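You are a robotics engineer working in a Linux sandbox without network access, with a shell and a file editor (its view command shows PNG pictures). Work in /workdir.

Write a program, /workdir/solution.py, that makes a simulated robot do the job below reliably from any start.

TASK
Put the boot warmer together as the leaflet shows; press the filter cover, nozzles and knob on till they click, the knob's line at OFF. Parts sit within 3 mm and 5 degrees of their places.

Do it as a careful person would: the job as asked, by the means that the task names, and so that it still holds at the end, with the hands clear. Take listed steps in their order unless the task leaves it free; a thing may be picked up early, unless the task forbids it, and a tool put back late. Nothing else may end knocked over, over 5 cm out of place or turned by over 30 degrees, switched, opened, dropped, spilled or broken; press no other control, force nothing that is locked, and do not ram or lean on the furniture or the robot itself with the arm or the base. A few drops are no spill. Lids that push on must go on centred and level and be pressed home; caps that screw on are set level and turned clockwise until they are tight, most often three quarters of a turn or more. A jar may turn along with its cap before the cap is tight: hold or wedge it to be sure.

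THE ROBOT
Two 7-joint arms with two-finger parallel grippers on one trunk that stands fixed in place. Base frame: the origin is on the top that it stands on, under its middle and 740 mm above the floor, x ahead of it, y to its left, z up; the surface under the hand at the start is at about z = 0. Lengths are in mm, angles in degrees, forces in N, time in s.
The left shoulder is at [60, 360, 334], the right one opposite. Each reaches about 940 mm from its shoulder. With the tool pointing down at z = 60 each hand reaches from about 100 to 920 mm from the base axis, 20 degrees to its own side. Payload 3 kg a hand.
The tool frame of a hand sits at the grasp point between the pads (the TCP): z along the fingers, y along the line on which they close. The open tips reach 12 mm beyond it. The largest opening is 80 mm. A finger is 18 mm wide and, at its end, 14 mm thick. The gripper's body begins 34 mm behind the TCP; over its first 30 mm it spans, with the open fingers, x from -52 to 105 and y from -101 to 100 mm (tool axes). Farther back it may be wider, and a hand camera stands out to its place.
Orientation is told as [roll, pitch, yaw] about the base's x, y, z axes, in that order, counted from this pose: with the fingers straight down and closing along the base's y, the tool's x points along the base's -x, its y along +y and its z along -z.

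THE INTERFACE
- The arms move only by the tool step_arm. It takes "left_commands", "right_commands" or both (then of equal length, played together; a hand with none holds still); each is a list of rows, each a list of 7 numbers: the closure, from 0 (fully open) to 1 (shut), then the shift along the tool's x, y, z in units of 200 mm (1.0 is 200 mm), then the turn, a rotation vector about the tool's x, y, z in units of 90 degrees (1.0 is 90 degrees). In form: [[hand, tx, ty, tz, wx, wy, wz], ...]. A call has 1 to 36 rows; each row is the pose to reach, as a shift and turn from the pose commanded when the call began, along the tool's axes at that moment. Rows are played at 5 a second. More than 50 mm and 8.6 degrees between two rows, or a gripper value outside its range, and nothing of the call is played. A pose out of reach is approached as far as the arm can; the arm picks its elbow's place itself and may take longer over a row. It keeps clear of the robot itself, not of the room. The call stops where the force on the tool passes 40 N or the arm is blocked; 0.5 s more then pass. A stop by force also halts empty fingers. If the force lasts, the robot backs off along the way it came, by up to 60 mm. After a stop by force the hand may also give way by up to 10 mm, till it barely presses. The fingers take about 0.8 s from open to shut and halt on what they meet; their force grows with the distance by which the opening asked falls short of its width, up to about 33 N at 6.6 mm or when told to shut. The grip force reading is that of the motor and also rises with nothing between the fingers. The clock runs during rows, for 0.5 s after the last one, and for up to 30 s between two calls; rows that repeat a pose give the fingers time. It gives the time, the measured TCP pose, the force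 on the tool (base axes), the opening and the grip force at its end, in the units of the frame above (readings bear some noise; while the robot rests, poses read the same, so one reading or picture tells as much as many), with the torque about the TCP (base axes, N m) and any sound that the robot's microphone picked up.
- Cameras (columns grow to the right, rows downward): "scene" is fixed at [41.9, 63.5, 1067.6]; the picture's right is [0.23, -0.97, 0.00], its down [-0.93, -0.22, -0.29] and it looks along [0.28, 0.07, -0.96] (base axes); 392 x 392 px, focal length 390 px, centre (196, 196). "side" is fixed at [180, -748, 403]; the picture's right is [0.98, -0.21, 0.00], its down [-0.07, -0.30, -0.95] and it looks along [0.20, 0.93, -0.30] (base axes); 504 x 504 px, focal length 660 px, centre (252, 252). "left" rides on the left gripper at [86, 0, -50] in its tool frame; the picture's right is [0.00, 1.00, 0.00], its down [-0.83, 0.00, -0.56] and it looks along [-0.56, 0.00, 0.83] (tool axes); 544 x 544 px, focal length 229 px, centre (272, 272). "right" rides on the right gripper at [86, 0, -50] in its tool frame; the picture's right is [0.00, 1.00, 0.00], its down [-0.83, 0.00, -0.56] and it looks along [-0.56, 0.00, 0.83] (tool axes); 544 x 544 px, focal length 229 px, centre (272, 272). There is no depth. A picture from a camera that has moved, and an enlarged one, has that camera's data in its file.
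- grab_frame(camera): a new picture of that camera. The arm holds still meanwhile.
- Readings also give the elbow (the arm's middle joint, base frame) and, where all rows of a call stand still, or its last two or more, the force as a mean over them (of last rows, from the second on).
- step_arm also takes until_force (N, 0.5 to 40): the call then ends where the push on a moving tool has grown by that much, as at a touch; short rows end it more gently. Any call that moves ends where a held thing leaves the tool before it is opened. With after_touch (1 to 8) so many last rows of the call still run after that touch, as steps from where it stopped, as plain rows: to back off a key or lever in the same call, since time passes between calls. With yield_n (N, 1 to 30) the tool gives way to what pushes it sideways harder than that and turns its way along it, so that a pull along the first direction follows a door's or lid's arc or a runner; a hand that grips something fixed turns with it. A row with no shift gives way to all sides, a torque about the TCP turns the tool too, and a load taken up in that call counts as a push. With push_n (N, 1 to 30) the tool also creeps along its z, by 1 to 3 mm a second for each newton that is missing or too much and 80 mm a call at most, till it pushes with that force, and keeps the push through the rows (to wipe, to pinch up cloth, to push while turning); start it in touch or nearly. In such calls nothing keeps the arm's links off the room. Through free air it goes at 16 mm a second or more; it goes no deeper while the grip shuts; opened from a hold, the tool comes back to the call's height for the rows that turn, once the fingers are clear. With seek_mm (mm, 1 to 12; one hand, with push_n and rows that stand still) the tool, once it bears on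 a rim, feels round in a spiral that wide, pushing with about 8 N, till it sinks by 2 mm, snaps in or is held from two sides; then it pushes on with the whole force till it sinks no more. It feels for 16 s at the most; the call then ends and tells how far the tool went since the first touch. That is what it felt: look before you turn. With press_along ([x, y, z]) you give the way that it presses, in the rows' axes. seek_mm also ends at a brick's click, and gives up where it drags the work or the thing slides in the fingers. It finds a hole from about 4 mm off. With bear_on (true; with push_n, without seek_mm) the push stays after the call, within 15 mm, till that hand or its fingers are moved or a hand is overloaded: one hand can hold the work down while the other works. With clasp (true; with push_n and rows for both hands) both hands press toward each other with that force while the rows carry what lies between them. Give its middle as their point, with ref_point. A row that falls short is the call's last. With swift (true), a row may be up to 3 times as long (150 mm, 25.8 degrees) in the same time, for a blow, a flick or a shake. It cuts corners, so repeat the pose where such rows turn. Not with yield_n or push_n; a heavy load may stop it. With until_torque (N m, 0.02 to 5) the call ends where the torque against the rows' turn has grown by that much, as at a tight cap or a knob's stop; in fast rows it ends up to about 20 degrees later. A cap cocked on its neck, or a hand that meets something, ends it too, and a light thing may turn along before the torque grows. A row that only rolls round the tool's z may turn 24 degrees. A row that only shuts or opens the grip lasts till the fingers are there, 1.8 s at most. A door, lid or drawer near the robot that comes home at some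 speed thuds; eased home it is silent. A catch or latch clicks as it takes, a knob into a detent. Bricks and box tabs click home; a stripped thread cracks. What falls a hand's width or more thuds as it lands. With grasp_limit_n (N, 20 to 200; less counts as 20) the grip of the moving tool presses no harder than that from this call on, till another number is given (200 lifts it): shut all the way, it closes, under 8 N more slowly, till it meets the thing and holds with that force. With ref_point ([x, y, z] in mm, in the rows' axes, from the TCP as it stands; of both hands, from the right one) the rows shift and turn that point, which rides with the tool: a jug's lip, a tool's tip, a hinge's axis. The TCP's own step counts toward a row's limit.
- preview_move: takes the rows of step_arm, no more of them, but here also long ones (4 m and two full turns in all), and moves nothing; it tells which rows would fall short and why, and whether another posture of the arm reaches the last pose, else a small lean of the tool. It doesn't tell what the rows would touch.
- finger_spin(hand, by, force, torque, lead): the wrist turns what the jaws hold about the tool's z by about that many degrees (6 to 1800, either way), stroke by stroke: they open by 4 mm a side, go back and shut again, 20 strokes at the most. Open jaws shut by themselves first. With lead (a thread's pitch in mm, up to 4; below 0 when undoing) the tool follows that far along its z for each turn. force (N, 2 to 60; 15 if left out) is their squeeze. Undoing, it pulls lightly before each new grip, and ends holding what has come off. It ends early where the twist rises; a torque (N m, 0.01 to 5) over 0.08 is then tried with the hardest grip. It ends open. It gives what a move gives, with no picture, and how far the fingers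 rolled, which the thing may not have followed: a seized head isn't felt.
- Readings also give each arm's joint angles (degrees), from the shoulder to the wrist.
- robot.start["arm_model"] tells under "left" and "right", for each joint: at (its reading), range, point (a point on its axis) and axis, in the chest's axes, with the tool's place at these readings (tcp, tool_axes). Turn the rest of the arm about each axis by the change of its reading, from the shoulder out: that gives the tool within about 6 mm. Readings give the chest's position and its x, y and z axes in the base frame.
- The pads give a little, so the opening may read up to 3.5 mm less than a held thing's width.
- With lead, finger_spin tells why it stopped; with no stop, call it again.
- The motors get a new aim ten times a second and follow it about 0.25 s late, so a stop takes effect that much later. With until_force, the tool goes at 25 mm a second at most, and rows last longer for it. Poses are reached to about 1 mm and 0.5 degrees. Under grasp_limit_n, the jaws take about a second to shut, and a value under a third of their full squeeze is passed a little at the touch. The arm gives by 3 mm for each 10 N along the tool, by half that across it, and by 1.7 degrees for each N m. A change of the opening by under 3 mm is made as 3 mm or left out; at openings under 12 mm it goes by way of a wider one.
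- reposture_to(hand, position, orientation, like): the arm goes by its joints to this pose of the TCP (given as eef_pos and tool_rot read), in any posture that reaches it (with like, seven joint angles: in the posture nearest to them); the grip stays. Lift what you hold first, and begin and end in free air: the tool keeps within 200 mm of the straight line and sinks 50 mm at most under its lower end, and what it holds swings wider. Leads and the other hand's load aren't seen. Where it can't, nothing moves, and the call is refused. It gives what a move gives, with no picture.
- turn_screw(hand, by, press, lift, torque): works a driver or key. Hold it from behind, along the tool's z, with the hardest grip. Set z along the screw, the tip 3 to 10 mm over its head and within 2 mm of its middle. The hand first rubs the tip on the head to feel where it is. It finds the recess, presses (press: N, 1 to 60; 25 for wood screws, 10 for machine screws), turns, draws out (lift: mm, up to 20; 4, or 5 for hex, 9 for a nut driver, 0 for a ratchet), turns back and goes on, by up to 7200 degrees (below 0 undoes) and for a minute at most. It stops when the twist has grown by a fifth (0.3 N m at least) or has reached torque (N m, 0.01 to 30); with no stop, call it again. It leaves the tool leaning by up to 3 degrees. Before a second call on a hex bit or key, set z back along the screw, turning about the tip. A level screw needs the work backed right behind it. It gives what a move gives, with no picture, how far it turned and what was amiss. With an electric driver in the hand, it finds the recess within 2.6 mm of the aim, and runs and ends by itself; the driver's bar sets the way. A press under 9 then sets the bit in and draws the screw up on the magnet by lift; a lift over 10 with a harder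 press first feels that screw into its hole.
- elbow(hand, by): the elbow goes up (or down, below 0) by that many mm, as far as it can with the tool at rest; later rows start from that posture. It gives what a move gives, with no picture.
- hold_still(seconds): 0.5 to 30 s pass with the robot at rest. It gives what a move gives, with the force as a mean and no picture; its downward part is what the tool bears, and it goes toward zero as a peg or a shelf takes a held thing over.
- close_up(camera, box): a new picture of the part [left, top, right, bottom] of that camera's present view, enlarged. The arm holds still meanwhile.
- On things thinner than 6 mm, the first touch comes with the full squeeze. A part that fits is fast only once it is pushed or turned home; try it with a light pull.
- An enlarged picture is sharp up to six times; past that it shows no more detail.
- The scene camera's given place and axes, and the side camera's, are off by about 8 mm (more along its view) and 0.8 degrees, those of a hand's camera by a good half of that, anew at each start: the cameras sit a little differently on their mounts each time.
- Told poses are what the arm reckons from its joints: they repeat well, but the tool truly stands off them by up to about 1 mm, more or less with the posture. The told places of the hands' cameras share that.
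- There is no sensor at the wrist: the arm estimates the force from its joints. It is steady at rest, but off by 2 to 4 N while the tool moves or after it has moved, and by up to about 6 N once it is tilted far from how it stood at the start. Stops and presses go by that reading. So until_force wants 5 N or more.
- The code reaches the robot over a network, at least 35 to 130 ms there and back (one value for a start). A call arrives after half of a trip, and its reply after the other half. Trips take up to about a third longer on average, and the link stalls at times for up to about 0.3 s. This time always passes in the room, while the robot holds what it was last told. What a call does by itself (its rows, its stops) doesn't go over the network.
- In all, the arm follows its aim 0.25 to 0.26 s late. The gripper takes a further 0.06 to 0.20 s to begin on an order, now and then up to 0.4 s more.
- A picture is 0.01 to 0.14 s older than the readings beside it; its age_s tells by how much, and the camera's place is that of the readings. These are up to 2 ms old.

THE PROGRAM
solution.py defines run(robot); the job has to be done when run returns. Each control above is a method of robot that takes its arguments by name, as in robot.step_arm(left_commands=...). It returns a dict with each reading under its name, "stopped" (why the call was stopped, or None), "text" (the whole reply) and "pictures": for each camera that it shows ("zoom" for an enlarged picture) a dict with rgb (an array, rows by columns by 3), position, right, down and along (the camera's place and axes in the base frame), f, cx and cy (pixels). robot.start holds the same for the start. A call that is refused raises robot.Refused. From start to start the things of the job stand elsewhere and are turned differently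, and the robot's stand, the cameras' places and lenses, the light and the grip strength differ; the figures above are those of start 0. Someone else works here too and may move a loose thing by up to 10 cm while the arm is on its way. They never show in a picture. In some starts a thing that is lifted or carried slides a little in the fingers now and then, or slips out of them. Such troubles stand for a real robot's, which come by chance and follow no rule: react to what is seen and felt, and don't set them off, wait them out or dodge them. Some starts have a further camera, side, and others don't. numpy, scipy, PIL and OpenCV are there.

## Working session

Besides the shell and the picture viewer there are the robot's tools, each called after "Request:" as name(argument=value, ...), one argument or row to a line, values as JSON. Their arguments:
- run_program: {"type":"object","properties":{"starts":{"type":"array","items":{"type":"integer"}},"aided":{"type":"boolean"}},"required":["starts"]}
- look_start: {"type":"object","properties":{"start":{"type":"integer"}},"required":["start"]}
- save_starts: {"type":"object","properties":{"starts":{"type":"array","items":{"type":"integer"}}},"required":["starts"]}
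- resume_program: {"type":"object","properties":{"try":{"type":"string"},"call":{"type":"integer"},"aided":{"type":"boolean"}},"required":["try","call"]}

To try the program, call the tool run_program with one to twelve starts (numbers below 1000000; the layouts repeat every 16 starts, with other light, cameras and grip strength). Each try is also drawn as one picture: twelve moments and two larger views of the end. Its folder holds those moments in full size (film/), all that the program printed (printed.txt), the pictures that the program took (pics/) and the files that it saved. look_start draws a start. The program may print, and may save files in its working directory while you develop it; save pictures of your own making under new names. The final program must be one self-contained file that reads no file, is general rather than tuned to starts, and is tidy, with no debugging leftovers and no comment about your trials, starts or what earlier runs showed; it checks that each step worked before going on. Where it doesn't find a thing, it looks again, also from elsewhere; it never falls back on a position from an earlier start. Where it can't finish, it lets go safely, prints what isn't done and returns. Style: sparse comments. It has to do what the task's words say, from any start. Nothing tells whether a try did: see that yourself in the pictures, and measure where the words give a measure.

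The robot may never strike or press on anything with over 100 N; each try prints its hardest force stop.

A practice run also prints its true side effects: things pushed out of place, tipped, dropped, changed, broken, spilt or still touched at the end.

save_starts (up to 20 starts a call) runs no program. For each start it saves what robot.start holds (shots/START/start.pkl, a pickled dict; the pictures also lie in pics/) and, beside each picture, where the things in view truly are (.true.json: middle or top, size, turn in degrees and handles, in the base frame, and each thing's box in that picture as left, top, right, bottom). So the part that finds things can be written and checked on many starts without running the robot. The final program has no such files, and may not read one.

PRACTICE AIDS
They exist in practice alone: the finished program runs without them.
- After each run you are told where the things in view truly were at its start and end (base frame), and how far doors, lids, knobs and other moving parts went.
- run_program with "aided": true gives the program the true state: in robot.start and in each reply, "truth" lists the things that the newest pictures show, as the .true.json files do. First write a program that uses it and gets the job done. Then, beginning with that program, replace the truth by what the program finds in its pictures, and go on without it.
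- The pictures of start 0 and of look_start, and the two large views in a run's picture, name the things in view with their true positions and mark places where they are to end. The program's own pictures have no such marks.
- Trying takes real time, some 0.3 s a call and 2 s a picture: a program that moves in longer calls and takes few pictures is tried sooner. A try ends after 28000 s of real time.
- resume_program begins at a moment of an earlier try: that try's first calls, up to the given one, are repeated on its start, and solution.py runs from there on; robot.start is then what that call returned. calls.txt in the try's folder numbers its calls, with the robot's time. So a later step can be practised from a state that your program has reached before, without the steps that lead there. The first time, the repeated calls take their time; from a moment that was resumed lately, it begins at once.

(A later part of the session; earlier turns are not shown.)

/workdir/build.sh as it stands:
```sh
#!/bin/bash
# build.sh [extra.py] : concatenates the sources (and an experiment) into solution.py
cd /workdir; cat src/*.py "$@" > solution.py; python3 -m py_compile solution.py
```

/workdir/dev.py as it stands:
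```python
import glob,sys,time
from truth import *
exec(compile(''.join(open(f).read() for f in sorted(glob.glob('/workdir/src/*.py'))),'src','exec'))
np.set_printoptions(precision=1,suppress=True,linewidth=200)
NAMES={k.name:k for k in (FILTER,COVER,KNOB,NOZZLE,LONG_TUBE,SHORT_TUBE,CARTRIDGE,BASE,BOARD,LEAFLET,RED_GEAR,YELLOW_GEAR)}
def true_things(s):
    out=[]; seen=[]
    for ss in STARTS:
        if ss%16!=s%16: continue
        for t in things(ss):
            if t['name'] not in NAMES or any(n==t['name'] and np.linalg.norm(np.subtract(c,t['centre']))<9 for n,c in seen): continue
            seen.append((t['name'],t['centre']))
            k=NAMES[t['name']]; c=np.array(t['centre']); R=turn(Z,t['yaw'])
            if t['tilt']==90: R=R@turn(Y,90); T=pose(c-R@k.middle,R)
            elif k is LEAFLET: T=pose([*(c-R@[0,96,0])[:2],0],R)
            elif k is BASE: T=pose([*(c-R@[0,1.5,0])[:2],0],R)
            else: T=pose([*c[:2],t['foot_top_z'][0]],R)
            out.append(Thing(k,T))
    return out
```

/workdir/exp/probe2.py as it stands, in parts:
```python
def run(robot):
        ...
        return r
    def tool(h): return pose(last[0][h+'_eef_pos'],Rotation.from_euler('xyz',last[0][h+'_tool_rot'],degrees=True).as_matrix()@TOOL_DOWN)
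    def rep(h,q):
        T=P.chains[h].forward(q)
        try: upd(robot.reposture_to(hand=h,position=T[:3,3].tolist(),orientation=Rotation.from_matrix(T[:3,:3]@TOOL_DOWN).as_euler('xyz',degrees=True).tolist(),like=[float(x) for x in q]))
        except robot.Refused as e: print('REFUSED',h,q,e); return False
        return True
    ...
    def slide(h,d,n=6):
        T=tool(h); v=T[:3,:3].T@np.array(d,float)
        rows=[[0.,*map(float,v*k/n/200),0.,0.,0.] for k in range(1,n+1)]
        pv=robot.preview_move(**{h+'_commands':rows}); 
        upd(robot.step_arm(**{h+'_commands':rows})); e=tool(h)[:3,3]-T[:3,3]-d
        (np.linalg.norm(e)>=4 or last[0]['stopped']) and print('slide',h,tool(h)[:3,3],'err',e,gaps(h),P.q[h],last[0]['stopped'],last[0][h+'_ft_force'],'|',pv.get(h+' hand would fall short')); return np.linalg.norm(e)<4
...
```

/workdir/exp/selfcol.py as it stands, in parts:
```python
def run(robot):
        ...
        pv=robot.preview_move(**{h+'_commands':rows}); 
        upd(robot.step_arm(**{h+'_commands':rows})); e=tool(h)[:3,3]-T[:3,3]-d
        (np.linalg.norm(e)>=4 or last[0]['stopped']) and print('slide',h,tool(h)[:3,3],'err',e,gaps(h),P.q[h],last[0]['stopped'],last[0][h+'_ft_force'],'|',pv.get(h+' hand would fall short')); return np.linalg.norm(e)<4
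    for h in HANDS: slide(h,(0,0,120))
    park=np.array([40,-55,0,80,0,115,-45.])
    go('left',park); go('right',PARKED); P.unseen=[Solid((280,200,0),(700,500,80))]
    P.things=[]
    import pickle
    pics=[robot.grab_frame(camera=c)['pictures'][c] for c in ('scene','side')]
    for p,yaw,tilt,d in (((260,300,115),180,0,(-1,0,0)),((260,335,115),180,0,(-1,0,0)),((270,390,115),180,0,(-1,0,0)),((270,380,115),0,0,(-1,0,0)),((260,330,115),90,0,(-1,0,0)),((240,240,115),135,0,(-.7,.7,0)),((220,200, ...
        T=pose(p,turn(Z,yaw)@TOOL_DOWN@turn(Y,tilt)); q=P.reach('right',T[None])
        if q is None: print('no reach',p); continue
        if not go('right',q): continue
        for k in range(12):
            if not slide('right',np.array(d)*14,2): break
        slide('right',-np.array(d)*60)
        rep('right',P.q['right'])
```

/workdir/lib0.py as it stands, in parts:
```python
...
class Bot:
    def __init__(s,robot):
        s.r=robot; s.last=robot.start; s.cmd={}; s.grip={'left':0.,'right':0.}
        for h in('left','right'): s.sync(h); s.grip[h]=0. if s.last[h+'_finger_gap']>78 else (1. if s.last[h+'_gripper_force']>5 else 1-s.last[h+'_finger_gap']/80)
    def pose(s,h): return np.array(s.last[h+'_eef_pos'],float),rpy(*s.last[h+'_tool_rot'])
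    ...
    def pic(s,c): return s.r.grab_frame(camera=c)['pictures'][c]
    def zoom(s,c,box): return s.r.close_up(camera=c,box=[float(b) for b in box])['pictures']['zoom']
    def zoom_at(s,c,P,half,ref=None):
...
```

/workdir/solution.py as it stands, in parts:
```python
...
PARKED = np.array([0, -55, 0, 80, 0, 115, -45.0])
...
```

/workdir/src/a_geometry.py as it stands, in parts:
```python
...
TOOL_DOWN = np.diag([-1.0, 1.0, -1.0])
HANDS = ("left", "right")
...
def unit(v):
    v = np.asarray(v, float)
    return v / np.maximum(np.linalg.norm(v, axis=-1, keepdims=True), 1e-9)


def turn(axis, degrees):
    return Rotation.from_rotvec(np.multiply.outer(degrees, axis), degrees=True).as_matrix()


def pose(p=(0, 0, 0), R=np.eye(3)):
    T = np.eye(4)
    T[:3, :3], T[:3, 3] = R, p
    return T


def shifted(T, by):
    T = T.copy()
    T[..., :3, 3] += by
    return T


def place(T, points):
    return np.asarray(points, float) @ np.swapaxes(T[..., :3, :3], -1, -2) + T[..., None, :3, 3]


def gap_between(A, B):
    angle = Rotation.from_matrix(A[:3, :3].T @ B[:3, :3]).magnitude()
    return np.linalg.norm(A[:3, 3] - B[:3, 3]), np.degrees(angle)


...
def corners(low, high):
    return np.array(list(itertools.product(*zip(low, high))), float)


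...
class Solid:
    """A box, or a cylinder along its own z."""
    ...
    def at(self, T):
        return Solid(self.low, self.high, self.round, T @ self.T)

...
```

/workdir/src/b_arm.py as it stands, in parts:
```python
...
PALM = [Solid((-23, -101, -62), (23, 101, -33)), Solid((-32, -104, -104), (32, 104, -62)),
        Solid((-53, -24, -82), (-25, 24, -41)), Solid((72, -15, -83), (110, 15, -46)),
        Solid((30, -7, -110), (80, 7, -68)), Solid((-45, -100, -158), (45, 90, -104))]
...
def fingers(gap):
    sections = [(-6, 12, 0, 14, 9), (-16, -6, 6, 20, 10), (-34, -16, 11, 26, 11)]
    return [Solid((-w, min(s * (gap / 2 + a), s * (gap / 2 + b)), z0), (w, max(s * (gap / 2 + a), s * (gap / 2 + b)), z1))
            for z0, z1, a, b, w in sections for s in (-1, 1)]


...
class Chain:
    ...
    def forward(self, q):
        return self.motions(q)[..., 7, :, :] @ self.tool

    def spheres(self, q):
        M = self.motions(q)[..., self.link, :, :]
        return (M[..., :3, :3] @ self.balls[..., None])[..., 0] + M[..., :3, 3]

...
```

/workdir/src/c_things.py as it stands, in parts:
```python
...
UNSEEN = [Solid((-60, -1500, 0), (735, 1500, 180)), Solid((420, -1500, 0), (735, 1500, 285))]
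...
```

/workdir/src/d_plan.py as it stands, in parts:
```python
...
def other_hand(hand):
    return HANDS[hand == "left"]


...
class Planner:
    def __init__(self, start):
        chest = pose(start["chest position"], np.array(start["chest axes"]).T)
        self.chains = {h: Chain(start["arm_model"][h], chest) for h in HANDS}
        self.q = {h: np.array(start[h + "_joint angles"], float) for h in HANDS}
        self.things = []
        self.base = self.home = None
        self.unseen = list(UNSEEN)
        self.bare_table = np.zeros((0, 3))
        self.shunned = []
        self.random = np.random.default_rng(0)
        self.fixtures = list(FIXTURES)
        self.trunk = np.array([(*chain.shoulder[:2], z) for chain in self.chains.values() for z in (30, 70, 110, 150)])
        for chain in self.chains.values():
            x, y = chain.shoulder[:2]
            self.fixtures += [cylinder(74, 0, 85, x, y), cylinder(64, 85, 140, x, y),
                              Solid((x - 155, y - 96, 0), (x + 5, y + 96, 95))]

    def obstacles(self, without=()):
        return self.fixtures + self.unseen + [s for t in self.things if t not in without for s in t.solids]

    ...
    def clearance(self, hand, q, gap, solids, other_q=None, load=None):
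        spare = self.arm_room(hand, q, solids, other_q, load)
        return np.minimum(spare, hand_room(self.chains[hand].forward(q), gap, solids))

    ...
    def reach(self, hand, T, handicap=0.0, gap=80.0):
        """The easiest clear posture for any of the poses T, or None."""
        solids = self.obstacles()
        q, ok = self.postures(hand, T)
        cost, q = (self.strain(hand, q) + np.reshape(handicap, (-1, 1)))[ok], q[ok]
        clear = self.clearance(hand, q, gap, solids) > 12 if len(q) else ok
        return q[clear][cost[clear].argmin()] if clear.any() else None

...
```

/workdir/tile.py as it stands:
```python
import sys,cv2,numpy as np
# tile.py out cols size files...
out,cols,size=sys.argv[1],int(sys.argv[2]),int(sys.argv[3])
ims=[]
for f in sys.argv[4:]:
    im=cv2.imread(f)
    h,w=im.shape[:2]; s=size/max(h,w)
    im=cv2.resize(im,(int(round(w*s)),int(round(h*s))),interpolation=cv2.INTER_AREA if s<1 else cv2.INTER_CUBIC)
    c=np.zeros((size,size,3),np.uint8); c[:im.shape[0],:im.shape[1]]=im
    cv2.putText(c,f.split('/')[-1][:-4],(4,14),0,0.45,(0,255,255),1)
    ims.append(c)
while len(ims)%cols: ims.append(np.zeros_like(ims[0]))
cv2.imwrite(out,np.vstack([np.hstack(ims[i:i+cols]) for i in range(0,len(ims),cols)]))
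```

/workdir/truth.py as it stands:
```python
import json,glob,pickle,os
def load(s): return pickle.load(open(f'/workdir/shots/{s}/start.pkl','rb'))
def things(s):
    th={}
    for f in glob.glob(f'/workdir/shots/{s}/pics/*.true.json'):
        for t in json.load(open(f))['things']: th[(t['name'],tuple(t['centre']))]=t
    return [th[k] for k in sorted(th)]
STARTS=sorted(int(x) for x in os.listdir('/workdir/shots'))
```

View /workdir/start0/pics/000_scene.png

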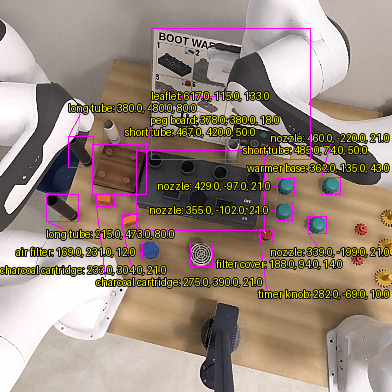

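View /workdir/start0/pics/000_right.png

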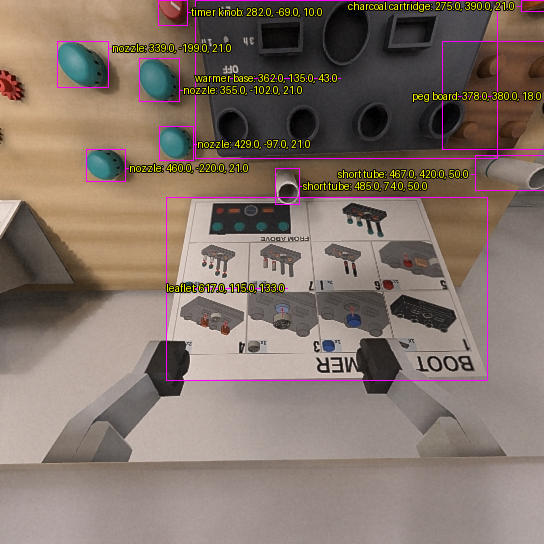

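```bash
cd /workdir && cat > src/e_robot.py <<'EOF'
# ---------------------------------------------------------------- the robot's controls

class Trouble(Exception):
    """A step did not go as planned."""


class Camera:
    def __init__(self, mount=None):
        self.mount = mount          # its told pose in the tool's frame
        self.error = np.zeros(6)    # how it truly sits: a shift in mm and a turn in degrees
        self.wood = None            # the colour in which it shows the table


def nudge(offset):
    return pose(offset[:3], Rotation.from_rotvec(offset[3:], degrees=True).as_matrix())


def told_pose(picture):
    axes = np.array([picture["right"], picture["down"], picture["along"]]).T
    return pose(picture["position"], Rotation.from_matrix(axes).as_matrix())


class View:
    """A picture, with the camera that took it and the parts of the robot that may hide things in it."""

    def __init__(self, picture, camera, screens):
        self.rgb, self.camera, self.screens = np.asarray(picture["rgb"]), camera, screens
        self.told, self.f = told_pose(picture), picture["f"]
        self.centre = np.array([picture["cx"], picture["cy"]])
        self.size = np.array(self.rgb.shape[1::-1])

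    @property
    def T(self):
        return self.told @ nudge(self.camera.error)

    def project(self, points):
        T = self.T
        p = (points - T[:3, 3]) @ T[:3, :3]
        return self.centre + self.f * p[..., :2] / np.maximum(p[..., 2:], 1.0)

    def rays(self, pixels):
        T = self.T
        return (pixels - self.centre) / self.f @ T[:3, :2].T + T[:3, 2]


class Arms:
    def __init__(self, robot):
        self.robot, self.reading = robot, dict(robot.start)
        self.plan = Planner(robot.start)
        self.closure = {hand: 1 - self.gap(hand) / 80 for hand in HANDS}
        pictures = robot.start["pictures"]
        self.cameras = {hand: Camera(np.linalg.inv(self.tool(hand)) @ told_pose(pictures[hand])) for hand in HANDS}
        self.full = {hand: pictures[hand] for hand in HANDS}
        self.held = self.load = None

    def call(self, control, **arguments):
        try:
            reply = getattr(self.robot, control)(**arguments)
        except self.robot.Refused as refusal:
            raise Trouble(f"{control} was refused: {refusal}") from None
        self.reading.update(reply)
        for hand in HANDS:
            self.plan.q[hand] = np.array(self.reading[hand + "_joint angles"], float)
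        return reply

    def tool(self, hand):
        R = Rotation.from_euler("xyz", self.reading[hand + "_tool_rot"], degrees=True).as_matrix()
        return pose(self.reading[hand + "_eef_pos"], R @ TOOL_DOWN)

    def gap(self, hand):
        return self.reading[hand + "_finger_gap"]

    def rows(self, hand, goal, stride=30.0, rest=0):
        T = self.tool(hand)
        shift = (goal[:3, 3] - T[:3, 3]) @ T[:3, :3]
        spin = Rotation.from_matrix(T[:3, :3].T @ goal[:3, :3]).as_rotvec(degrees=True)
        count = int(np.clip(np.ceil(max(np.linalg.norm(shift) / stride, np.linalg.norm(spin) / 6)), 1, 36 - rest))
        parts = np.minimum(np.arange(1, count + rest + 1) / count, 1)
        return {hand + "_commands": [[self.closure[hand], *map(float, np.r_[shift / 200, spin / 90] * k)] for k in parts]}

    def glide(self, hand, goal, stride=30.0, rest=0, **options):
        """Moves the tool along a straight line."""
        return self.call("step_arm", **self.rows(hand, goal, stride, rest), **options)

    def jaws(self, hand, gap, **options):
        self.closure[hand] = float(np.clip(1 - gap / 80, 0, 1))
        return self.glide(hand, self.tool(hand), rest=2, **options)

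    def swing(self, hand, q, T):
        orientation = Rotation.from_matrix(T[:3, :3] @ TOOL_DOWN).as_euler("xyz", degrees=True)
        reply = self.call("reposture_to", hand=hand, position=T[:3, 3].tolist(), orientation=orientation.tolist(),
                          like=q.tolist())
        if reply["stopped"]:
            raise Trouble(f"the {hand} arm was stopped on its way: {reply['stopped']}")

    def travel(self, hand, goal):
        """Takes the arm through free air to the posture."""
        chain = self.plan.chains[hand]
        for _ in range(4):
            route = self.plan.route(hand, goal, self.gap(hand), self.held, self.load)
            if route is None:
                break
            stops = [q for a, b in zip([self.plan.q[hand], *route], route)
                     for q in np.linspace(a, b, 2 + int(abs(a - b).max() / 35))[1:]]
            for q in stops:
                self.swing(hand, q, chain.forward(q))
                if abs(self.plan.q[hand] - q).max() > 10:
                    break
            else:
                return
        raise Trouble(f"no clear way for the {hand} arm")

    def park(self, hand):
        if abs(self.plan.q[hand] - PARKED[hand]).max() > 10:
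            self.travel(hand, PARKED[hand])

    def screens(self, hand):
        own = [solid.at(self.tool(hand)) for solid in fingers(self.gap(hand)) + PALM[:3]]
        balls = [(ball, radius) for h, chain in self.plan.chains.items()
                 for ball, radius, link in zip(chain.spheres(self.plan.q[h]), chain.radii, chain.link)
                 if h != hand or link < 6]
        return own, np.array([(*ball, radius) for ball, radius in balls])

    def picture(self, hand, points=None, margin=6.0):
        """A picture of the hand's camera; with points, an enlarged one of the part that shows them."""
        camera, screens = self.cameras[hand], self.screens(hand)
        if points is None:
            return View(self.call("grab_frame", camera=hand)["pictures"][hand], camera, screens)
        whole = View(self.full[hand], camera, screens)
        whole.told = self.tool(hand) @ camera.mount
        pixels = np.clip(whole.project(points), 0, whole.size)
        low, high = pixels.min(0), pixels.max(0)
        half = np.clip((high - low).max() / 2 + margin, whole.size.min() / 12, whole.size.min() / 2)
        middle = np.clip((low + high) / 2, half, whole.size - half)
        box = np.r_[middle - half, middle + half].tolist()
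        return View(self.call("close_up", camera=hand, box=box)["pictures"]["zoom"], camera, screens)

    def aim(self, hand, eye, target, spins):
        """Brings the hand's camera to the eye point, with the target clear of the fingers; False if it can't."""
        mount, spins = self.cameras[hand].mount, np.array(spins, float)
        gaze, ahead = mount[:3, :3] @ turn(X, 15) @ Z, unit(np.subtract(target, eye))
        across = turn(Z, spins) @ Y
        across = unit(across - np.outer(across @ ahead, ahead))
        own = unit(Y - gaze * gaze[1])
        T = np.tile(np.eye(4), (len(spins), 1, 1))
        T[:, :3, :3] = (np.stack([across, np.cross(ahead, across), np.broadcast_to(ahead, across.shape)], -1)
                        @ np.array([own, np.cross(gaze, own), gaze]))
        T[:, :3, 3] = eye - T[:, :3, :3] @ mount[:3, 3]
        q = self.plan.reach(hand, T, 0.4 * np.arange(len(spins)))
        if q is not None:
            self.park(other_hand(hand))
            self.travel(hand, q)
            self.call("hold_still", seconds=0.5)
        return q is not None


EOF
cat > exp/survey.py <<'EOF'

def run(robot):
    import pickle, time
    np.set_printoptions(precision=0,suppress=True,linewidth=200)
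    A=Arms(robot); log=[]; truth={}
    def keep(tag,hand,v):
        for t in A.reading.get('truth',[]): truth[(t['name'],tuple(np.round(t['centre'])))]=t
        log.append(dict(tag=tag,hand=hand,rgb=v.rgb,told=v.told,f=v.f,centre=v.centre,q={h:A.plan.q[h].copy() for h in HANDS},tool=A.tool(hand) if hand in HANDS else None,gap=A.gap(hand) if hand in HANDS else None))
    def scene():
        v=View(A.call('grab_frame',camera='scene')['pictures']['scene'],Camera(),None); keep('scene','scene',v)
    t0=time.time()
    try:
        for h in HANDS: A.glide(h,shifted(A.tool(h),120*Z))
        for h in HANDS: A.park(h)
        scene()
        for h,spots in (('right',[(260,-220),(520,-220),(520,80),(240,60),(330,330)]),('left',[(260,680),(520,680),(520,380),(300,400),(330,130)])):
            for x,y in spots:
                if A.aim(h,np.array([x,y,480.]),np.array([x*.8+60,y,0.]),(0,180,30,-30,150,-150,60,-60,120,-120)): keep('survey',h,A.picture(h))
                else: print('no view',h,x,y)
        b=[t for t in truth.values() if t['name']=='warmer base'][0]
        B=pose([*b['centre'][:2],0],turn(Z,b['yaw'])); pts=place(B,corners((-165,-80,60),(165,80,86)))
        A.plan.unseen=[UNSEEN[0],Solid((440,-1500,0),(735,1500,285))]
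        for h in ('left','right'):
            for d,spins in (((-30,0,380),(0,20,-20)),((-60,110,380),(70,90,50,110)),((-60,-110,380),(-70,-90,-50,-110))):
                if A.aim(h,B[:3,3]+d,B[:3,3]+70*Z,spins): keep('calib',h,A.picture(h,pts))
                else: print('no calib view',h,d)
    except Trouble as e: print('TROUBLE',e)
    print('done',len(log),A.reading['clock'],round(time.time()-t0))
    start={k:v for k,v in robot.start.items() if k!='pictures'}
    pickle.dump(dict(log=log,truth=list(truth.values()),start=start,mounts={h:A.cameras[h].mount for h in HANDS}),open('survey.pkl','wb'))
EOF
./build.sh exp/survey.py
```

```text
(no output)
```

Request:
run_program(
  starts=[0],
  aided=true,
)

```text
start 0: the program ran to its end; ended at 30 s after 22 calls; force stops 0; side effects: none; picture: runs/016_start0/film.png
truly, at the start (base frame, mm): warmer base middle [362.0, 135.0, 43.0], turned -88.0 degrees; long tube middle [215.0, 473.0, 80.0], turned -73.0 degrees; long tube middle [380.0, 480.0, 80.0], turned -34.0 degrees; short tube middle [467.0, 420.0, 50.0], turned -5.0 degrees; short tube middle [485.0, 74.0, 50.0], turned 74.0 degrees; charcoal cartridge middle [233.0, 304.0, 21.0], turned 122.0 degrees; charcoal cartridge middle [275.0, 390.0, 21.0], turned -83.0 degrees; air filter middle [169.0, 231.0, 12.0], turned 66.0 degrees; nozzle middle [355.0, -102.0, 21.0], turned 13.0 degrees; nozzle middle [339.0, -199.0, 21.0], turned 8.0 degrees; nozzle middle [429.0, -97.0, 21.0], turned -107.0 degrees; nozzle middle [460.0, -220.0, 21.0], turned 50.0 degrees; filter cover middle [188.0, 94.0, 14.0], turned 146.0 degrees; timer knob middle [282.0, -69.0, 10.0], turned -32.0 degrees; leaflet middle [617.0, 115.0, 133.0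], turned -90.0 degrees; peg board middle [378.0, 380.0, 18.0], turned -90.0 degrees
truly, at the end (base frame, mm): warmer base middle [362.0, 135.0, 43.0], turned -88.0 degrees; long tube middle [215.0, 473.0, 80.0], turned -73.0 degrees; long tube middle [380.0, 480.0, 80.0], turned -34.0 degrees; short tube middle [467.0, 420.0, 50.0], turned -5.0 degrees; short tube middle [485.0, 74.0, 50.0], turned 74.0 degrees; charcoal cartridge middle [233.0, 304.0, 21.0], turned 122.0 degrees; charcoal cartridge middle [275.0, 390.0, 21.0], turned -83.0 degrees; air filter middle [169.0, 231.0, 12.0], turned 66.0 degrees; nozzle middle [355.0, -102.0, 21.0], turned 13.0 degrees; nozzle middle [339.0, -199.0, 21.0], turned 8.0 degrees; nozzle middle [429.0, -97.0, 21.0], turned -107.0 degrees; nozzle middle [460.0, -220.0, 21.0], turned 50.0 degrees; filter cover middle [188.0, 94.0, 14.0], turned 146.0 degrees; timer knob middle [282.0, -69.0, 10.0], turned -32.0 degrees; leaflet middle [617.0, 115.0, 133.0], turned -90.0 degrees
TROUBLE no clear way for the right arm
done 3 30.1 18
```

```bash
cd /workdir && cat runs/016_start0/calls.txt | cut -c1-260 | tail -12; cat > t_dbg.py <<'EOF'
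from dev import *
import pickle
D=pickle.load(open('runs/016_start0/survey.pkl','rb'))
P=Planner(D['start']); P.q=D['log'][-1]['q']; print(P.q)
for l in D['log']: print(l['tag'],l['q'])
for h in HANDS: print(h,P.clearance(h,P.q[h][None],80,P.obstacles(),P.q[other_hand(h)]))
EOF
python3 t_dbg.py
```

```text
11 17.9 s hold_still
12 17.9 s grab_frame
13 19.4 s reposture_to
14 20.8 s reposture_to
15 21.9 s hold_still
16 21.9 s grab_frame
17 23.4 s reposture_to
18 24.9 s reposture_to
19 26.4 s reposture_to
20 27.8 s reposture_to
21 28.9 s reposture_to
22 30.1 s reposture_to
{'left': array([ 39.4, -54.8,  -0.2,  79.8,   0.4, 115.1, -45.4]), 'right': array([ 20.1,  12.2,  -0.8,  90.1,  -1.6, 101.7, -10.9])}
scene {'left': array([ 39.4, -54.8,  -0.2,  79.8,   0.4, 115.1, -45.4]), 'right': array([  0.3, -54.9,   0. ,  80. ,  -0.2, 115. , -44.9])}
survey {'left': array([ 39.4, -54.8,  -0.2,  79.8,   0.4, 115.1, -45.4]), 'right': array([ 22.5, -35.9,   0.2, 139.6,   6.9,  93.1,  22.1])}
survey {'left': array([ 39.4, -54.8,  -0.2,  79.8,   0.4, 115.1, -45.4]), 'right': array([ 20.1,  12.2,  -0.8,  90.1,  -1.6, 101.7, -10.9])}
left [54.]
right [18.9]
```

View /workdir/runs/016_start0/film.png

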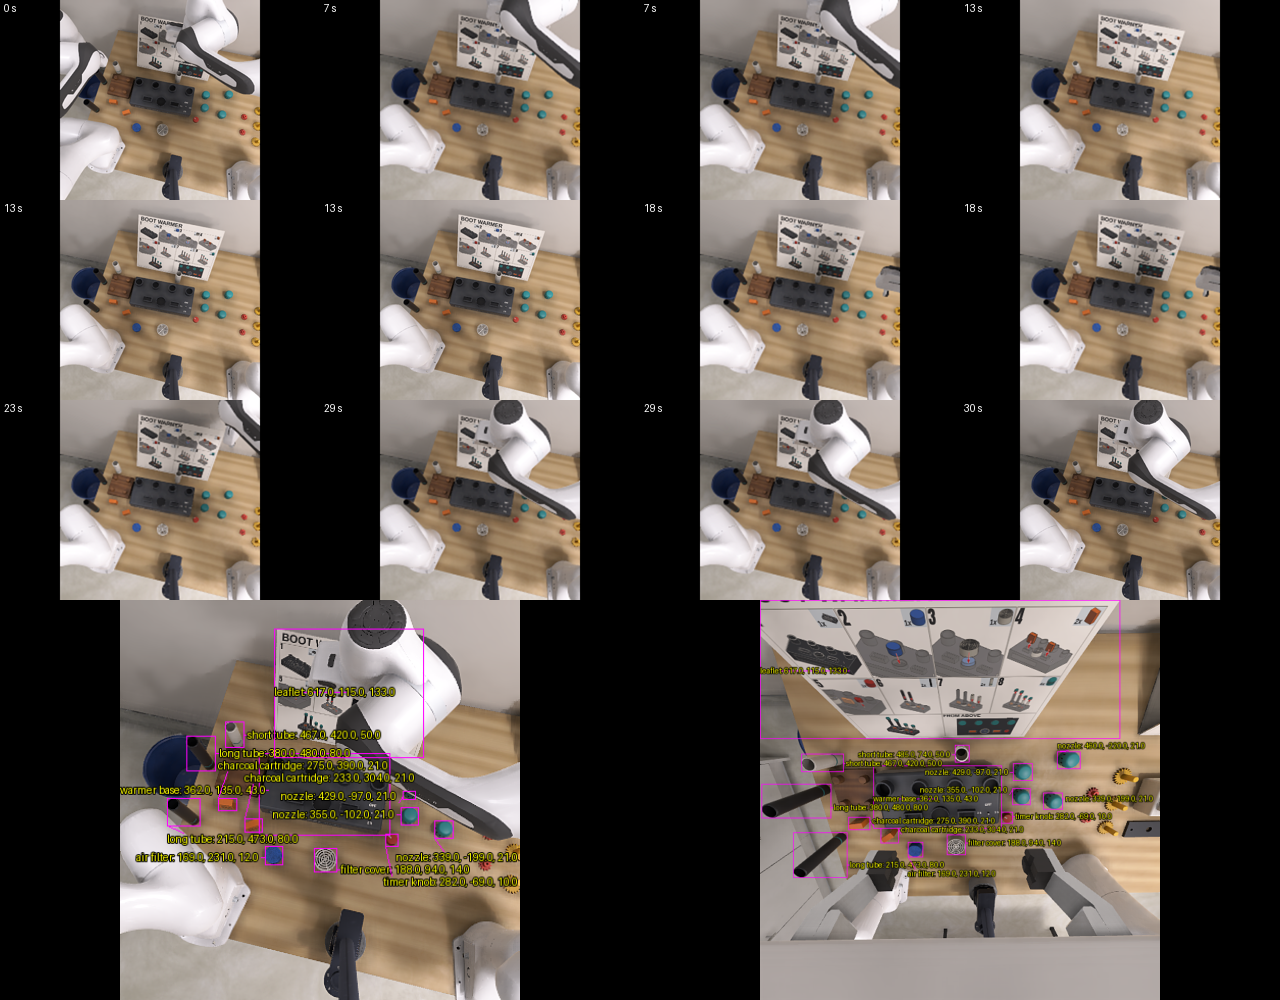

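```bash
cd /workdir && cat > exp/rep.py <<'EOF'

def run(robot):
    np.set_printoptions(precision=0,suppress=True,linewidth=200)
    A=Arms(robot); sw=A.swing
    def swing(h,q,T):
        q0=A.plan.q[h].copy(); sw(h,q,T); print(h,'from',q0,'asked',q,'off',A.plan.q[h]-q,np.round(gap_between(A.tool(h),T),1),A.reading['clock'])
    A.swing=swing
    try:
        for h in HANDS: A.glide(h,shifted(A.tool(h),120*Z))
        for h in HANDS: A.park(h)
        for h,spots in (('right',[(260,-220),(520,-220),(520,80)]),):
            for x,y in spots:
                A.aim(h,np.array([x,y,480.]),np.array([x*.8+60,y,0.]),(0,180,30,-30,150,-150,60,-60,120,-120))
    except Trouble as e: print('TROUBLE',e); print(A.reading['text'])
EOF
./build.sh exp/rep.py
```

```text
(no output)
```

Request:
run_program(
  starts=[0],
)

```text
start 0: the program ran to its end; ended at 27 s after 19 calls; force stops 0; side effects: none; picture: runs/017_start0/film.png
truly, at the start (base frame, mm): warmer base middle [362.0, 135.0, 43.0], turned -88.0 degrees; long tube middle [215.0, 473.0, 80.0], turned -73.0 degrees; long tube middle [380.0, 480.0, 80.0], turned -34.0 degrees; short tube middle [467.0, 420.0, 50.0], turned -5.0 degrees; short tube middle [485.0, 74.0, 50.0], turned 74.0 degrees; charcoal cartridge middle [233.0, 304.0, 21.0], turned 122.0 degrees; charcoal cartridge middle [275.0, 390.0, 21.0], turned -83.0 degrees; air filter middle [169.0, 231.0, 12.0], turned 66.0 degrees; nozzle middle [355.0, -102.0, 21.0], turned 13.0 degrees; nozzle middle [339.0, -199.0, 21.0], turned 8.0 degrees; nozzle middle [429.0, -97.0, 21.0], turned -107.0 degrees; nozzle middle [460.0, -220.0, 21.0], turned 50.0 degrees; filter cover middle [188.0, 94.0, 14.0], turned 146.0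 degrees; timer knob middle [282.0, -69.0, 10.0], turned -32.0 degrees; leaflet middle [617.0, 115.0, 133.0], turned -90.0 degrees; peg board middle [378.0, 380.0, 18.0], turned -90.0 degrees
truly, at the end (base frame, mm): warmer base middle [362.0, 135.0, 43.0], turned -88.0 degrees; long tube middle [215.0, 473.0, 80.0], turned -73.0 degrees; long tube middle [380.0, 480.0, 80.0], turned -34.0 degrees; short tube middle [467.0, 420.0, 50.0], turned -5.0 degrees; short tube middle [485.0, 74.0, 50.0], turned 74.0 degrees; charcoal cartridge middle [233.0, 304.0, 21.0], turned 122.0 degrees; charcoal cartridge middle [275.0, 390.0, 21.0], turned -83.0 degrees; air filter middle [169.0, 231.0, 12.0], turned 66.0 degrees; nozzle middle [355.0, -102.0, 21.0], turned 13.0 degrees; nozzle middle [339.0, -199.0, 21.0], turned 8.0 degrees; nozzle middle [429.0, -97.0, 21.0], turned -107.0 degrees; nozzle middle [460.0, -220.0, 21.0], turned 50.0 degrees; filter cover middle [188.0, 94.0, 14.0], turned 146.0 degrees; timer knob middle [282.0, -69.0, 10.0], turned -32.0 degrees; leaflet middle [617.0, 115.0, 133.0], turned -90.0 degrees
.  96.  15.] off [ 0. -0. -0.  0.  0. -0.  0.] [1. 0.] 7.5
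right from [ 26. -15.   4.  86.  -0.  96.  15.] asked [ 13. -35.   2.  83.  -0. 105. -15.] off [-0.  0. -0. -0.  0.  0.  0.] [0. 0.] 9.1
right from [ 13. -35.   2.  83.  -0. 106. -15.] asked [  0. -55.   0.  80.   0. 115. -45.] off [ 0. -0.  0.  0. -0. -0.  0.] [1. 0.] 10.5
right from [  0. -55.   0.  80.  -0. 115. -45.] asked [ 11. -46.   0. 110.   4. 104. -11.] off [-0.  0.  0. -0.  0.  0. -0.] [1. 0.] 12.1
right from [ 11. -45.   0. 110.   4. 104. -12.] asked [ 22. -36.   1. 140.   7.  93.  22.] off [ 1.  0. -1. -0. -0.  0.  0.] [0. 0.] 13.7
right from [ 23. -36.   0. 140.   7.  93.  22.] asked [ 21. -12.  -0. 115.   3.  97.   5.] off [ 0. -0. -0.  0. -0. -0.  0.] [0. 0.] 16.2
right from [ 22. -12.  -0. 115.   3.  97.   5.] asked [ 20.  12.  -0.  90.  -2. 101. -11.] off [ 1.  0. -1. -0.  0.  0. -0.] [0. 0.] 17.7
right from [ 20.  12.  -1.  90.  -2. 101. -11.] asked [ 29.   9.  -2.  95.  -4.  92. -39.] off [-6.  0.  6. -0. -1.  0.  1.] [0. 0.] 20.2
right from [ 23.   9.   5.  95.  -5.  92. -38.] asked [ 37.   6.  -2. 100.  -7.  82. -67.] off [-6.  0.  6. -0. -1. -0.  0.] [0. 0.] 21.6
right from [ 32.   6.   4. 100.  -8.  82. -67.] asked [ 46.   3.  -2. 105. -10.  72. -95.] off [-11.  -0.  11.   0.  -1.  -0.   0.] [0. 0.] 23.0
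right from [ 35.   3.   9. 105. -10.  72. -95.] asked [  54.   -1.   -3.  110.  -12.   62. -123.] off [-16.   0.  16.   0.   0.  -0.  -0.] [0. 0.] 24.4
right from [  38.   -0.   14.  110.  -12.   62. -124.] asked [  54.   -1.   -3.  110.  -12.   62. -123.] off [-16.   0.  16.  -0.   0.  -0.  -0.] [0. 0.] 25.6
right from [  38.   -0.   14.  110.  -12.   62. -124.] asked [  54.   -1.   -3.  110.  -12.   62. -123.] off [-16.   0.  16.  -0.   0.  -0.  -0.] [0. 0.] 26.8
TROUBLE no clear way for the right arm
clock: 26.8
left_eef_pos: [118.3, 310.5, 863.7]
left_tool_rot: [30.6, -27.1, -92.6]
left_ft_force: [0.6, 2.7, 1.6]
left_torque: [-0.21, 0.18, -0.25]
left_finger_gap: 80.0
left_gripper_force: 0.0
left_joint angles: [39.8, -55.0, -0.1, 80.1, 0.2, 114.9, -45.1]
left_elbow: [-102.1, 495.9, 582.9]
right_eef_pos: [448.8, 81.1, 410.0]
right_tool_rot: [0.0, 14.0, -179.9]
right_ft_force: [-1.2, -0.2, 1.3]
right_torque: [0.11, -0.04, -0.05]
right_finger_gap: 80.0
right_gripper_force: 0.1
right_joint angles: [38.0, -0.5, 13.5, 110.1, -12.3, 62.1, -123.5]
right_elbow: [109.0, -297.0, 651.1]
chest position: [0.1, 0.0, 334.2]
chest axes: [[1.0, 0.0, 0.0], [0.0, 1.0, 0.0], [0.0, 0.0, 1.0]]
```

```bash
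cd /workdir && python3 - <<'EOF'
import re
p='src/e_robot.py'; s=open(p).read()
s=s.replace("""                if abs(self.plan.q[hand] - q).max() > 10:
                    break
            else:
                return""","""                if self.astray(hand, q):
                    break
            else:
                return""")
s=s.replace("""    def travel(self, hand, goal):""","""    def astray(self, hand, q):
        chain = self.plan.chains[hand]
        return np.linalg.norm((chain.spheres(self.plan.q[hand]) - chain.spheres(q))[chain.link > 2], axis=1).max() > 25

    def travel(self, hand, goal):""")
s=s.replace("if abs(self.plan.q[hand] - PARKED[hand]).max() > 10:","if self.astray(hand, PARKED[hand]):")
open(p,'w').write(s)
EOF
./build.sh exp/survey.py
```

```text
(no output)
```

Request:
run_program(
  starts=[0],
  aided=true,
)

```text
start 0: the program ran to its end; ended at 111 s after 85 calls; force stops 0; side effects: none; picture: runs/018_start0/film.png
truly, at the start (base frame, mm): warmer base middle [362.0, 135.0, 43.0], turned -88.0 degrees; long tube middle [215.0, 473.0, 80.0], turned -73.0 degrees; long tube middle [380.0, 480.0, 80.0], turned -34.0 degrees; short tube middle [467.0, 420.0, 50.0], turned -5.0 degrees; short tube middle [485.0, 74.0, 50.0], turned 74.0 degrees; charcoal cartridge middle [233.0, 304.0, 21.0], turned 122.0 degrees; charcoal cartridge middle [275.0, 390.0, 21.0], turned -83.0 degrees; air filter middle [169.0, 231.0, 12.0], turned 66.0 degrees; nozzle middle [355.0, -102.0, 21.0], turned 13.0 degrees; nozzle middle [339.0, -199.0, 21.0], turned 8.0 degrees; nozzle middle [429.0, -97.0, 21.0], turned -107.0 degrees; nozzle middle [460.0, -220.0, 21.0], turned 50.0 degrees; filter cover middle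 [188.0, 94.0, 14.0], turned 146.0 degrees; timer knob middle [282.0, -69.0, 10.0], turned -32.0 degrees; leaflet middle [617.0, 115.0, 133.0], turned -90.0 degrees; peg board middle [378.0, 380.0, 18.0], turned -90.0 degrees
truly, at the end (base frame, mm): warmer base middle [362.0, 135.0, 43.0], turned -88.0 degrees; long tube middle [215.0, 473.0, 80.0], turned -73.0 degrees; long tube middle [380.0, 480.0, 80.0], turned -34.0 degrees; short tube middle [467.0, 420.0, 50.0], turned -5.0 degrees; short tube middle [485.0, 74.0, 50.0], turned 74.0 degrees; charcoal cartridge middle [233.0, 304.0, 21.0], turned 122.0 degrees; charcoal cartridge middle [275.0, 390.0, 21.0], turned -83.0 degrees; air filter middle [169.0, 231.0, 12.0], turned 66.0 degrees; nozzle middle [355.0, -102.0, 21.0], turned 13.0 degrees; nozzle middle [339.0, -199.0, 21.0], turned 8.0 degrees; nozzle middle [429.0, -97.0, 21.0], turned -107.0 degrees; nozzle middle [460.0, -220.0, 21.0], turned 50.0 degrees; filter cover middle [188.0, 94.0, 14.0], turned 146.0 degrees; timer knob middle [282.0, -69.0, 10.0], turned -32.0 degrees; leaflet middle [617.0, 115.0, 133.0], turned -90.0 degrees; small gear middle [358.0, -323.0, 10.0], turned -79.0 degrees
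no calib view right (-60, 110, 380)
done 16 111.1 62
```

```bash
cd /workdir && ls runs/018_start0/pics/*.png | head -30; python3 tile.py /tmp/a.png 4 400 $(ls runs/018_start0/pics/*.png | grep -v '/000_')
```

```text
runs/018_start0/pics/000_left.png
runs/018_start0/pics/000_right.png
runs/018_start0/pics/000_scene.png
runs/018_start0/pics/000_side.png
runs/018_start0/pics/010_scene.png
runs/018_start0/pics/015_right.png
runs/018_start0/pics/019_right.png
runs/018_start0/pics/027_right.png
runs/018_start0/pics/035_right.png
runs/018_start0/pics/044_right.png
runs/018_start0/pics/056_left.png
runs/018_start0/pics/061_left.png
runs/018_start0/pics/066_left.png
runs/018_start0/pics/071_left.png
runs/018_start0/pics/074_left.png
runs/018_start0/pics/078_zoom.png
runs/018_start0/pics/081_zoom.png
runs/018_start0/pics/087_zoom.png
runs/018_start0/pics/099_zoom.png
runs/018_start0/pics/103_zoom.png
```

View /tmp/a.png

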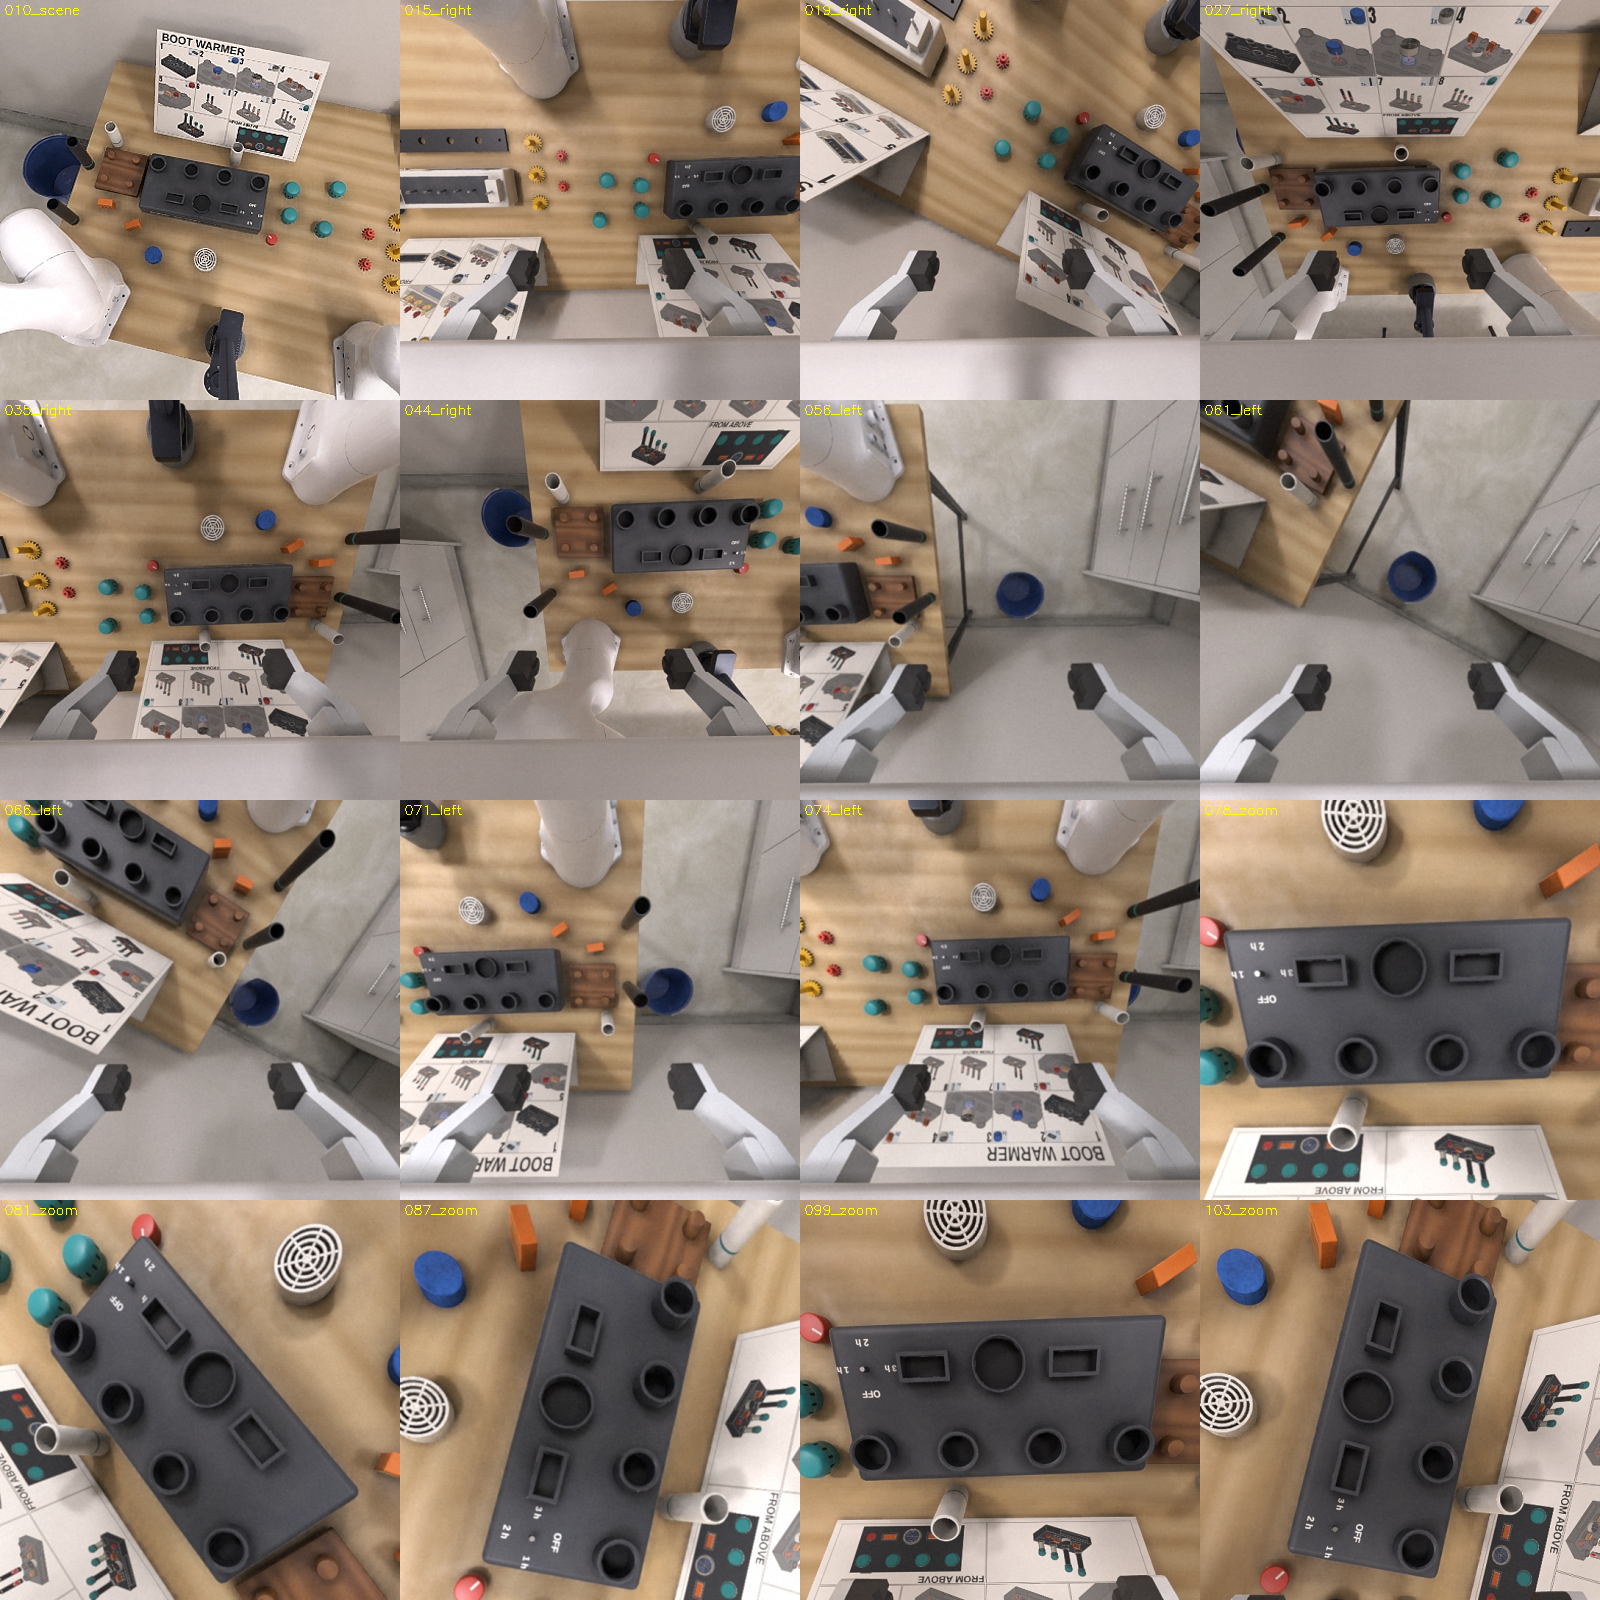

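```bash
cd /workdir && cat > exp/survey.py <<'EOF'

def run(robot):
    import pickle, time
    np.set_printoptions(precision=0,suppress=True,linewidth=200)
    A=Arms(robot); log=[]; truth={}
    def keep(tag,hand,v):
        for t in A.reading.get('truth',[]): truth[(t['name'],tuple(np.round(t['centre'])))]=t
        log.append(dict(tag=tag,hand=hand,rgb=v.rgb,told=v.told,f=v.f,centre=v.centre,q={h:A.plan.q[h].copy() for h in HANDS},tool=A.tool(hand) if hand in HANDS else None,gap=A.gap(hand) if hand in HANDS else None,screens=v.screens))
    t0=time.time()
    try:
        for h in HANDS: A.glide(h,shifted(A.tool(h),120*Z))
        for h in HANDS: A.park(h)
        keep('scene','scene',View(A.call('grab_frame',camera='scene')['pictures']['scene'],Camera(),None))
        b=[t for t in truth.values() if t['name']=='warmer base'][0]
        B=pose([*b['centre'][:2],0],turn(Z,b['yaw'])); pts=place(B,corners((-165,-80,60),(165,80,86))); by=B[1,3]
        for h,s in (('left',1),('right',-1)):
            for d,spins in (((-60,s*120,420),(70,90,50,110)),((-10,0,420),(0,20,-20)),((-70,-s*70,420),(-70,-90,-50,-110,-30))):
                if A.aim(h,B[:3,3]+d,B[:3,3]+70*Z,np.array(spins)*s): keep('calib',h,A.picture(h,pts))
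                else: print('no calib view',h,d)
            for x,dy in ((220,0) if s>0 else (440,0),(450,s*310),(220,s*290)):
                if A.aim(h,np.array([x,by+dy,480.]),np.array([x*.7+100,by+dy*.9,0.]),(0,180,25,-25,155,-155,60,-60,120,-120)): keep('survey',h,A.picture(h))
                else: print('no view',h,x,dy)
    except Trouble as e: print('TROUBLE',e)
    print('done',len(log),A.reading['clock'],round(time.time()-t0))
    start={k:v for k,v in robot.start.items() if k!='pictures'}
    pickle.dump(dict(log=log,truth=list(truth.values()),start=start,mounts={h:A.cameras[h].mount for h in HANDS}),open('survey.pkl','wb'))
EOF
./build.sh exp/survey.py
```

```text
(no output)
```

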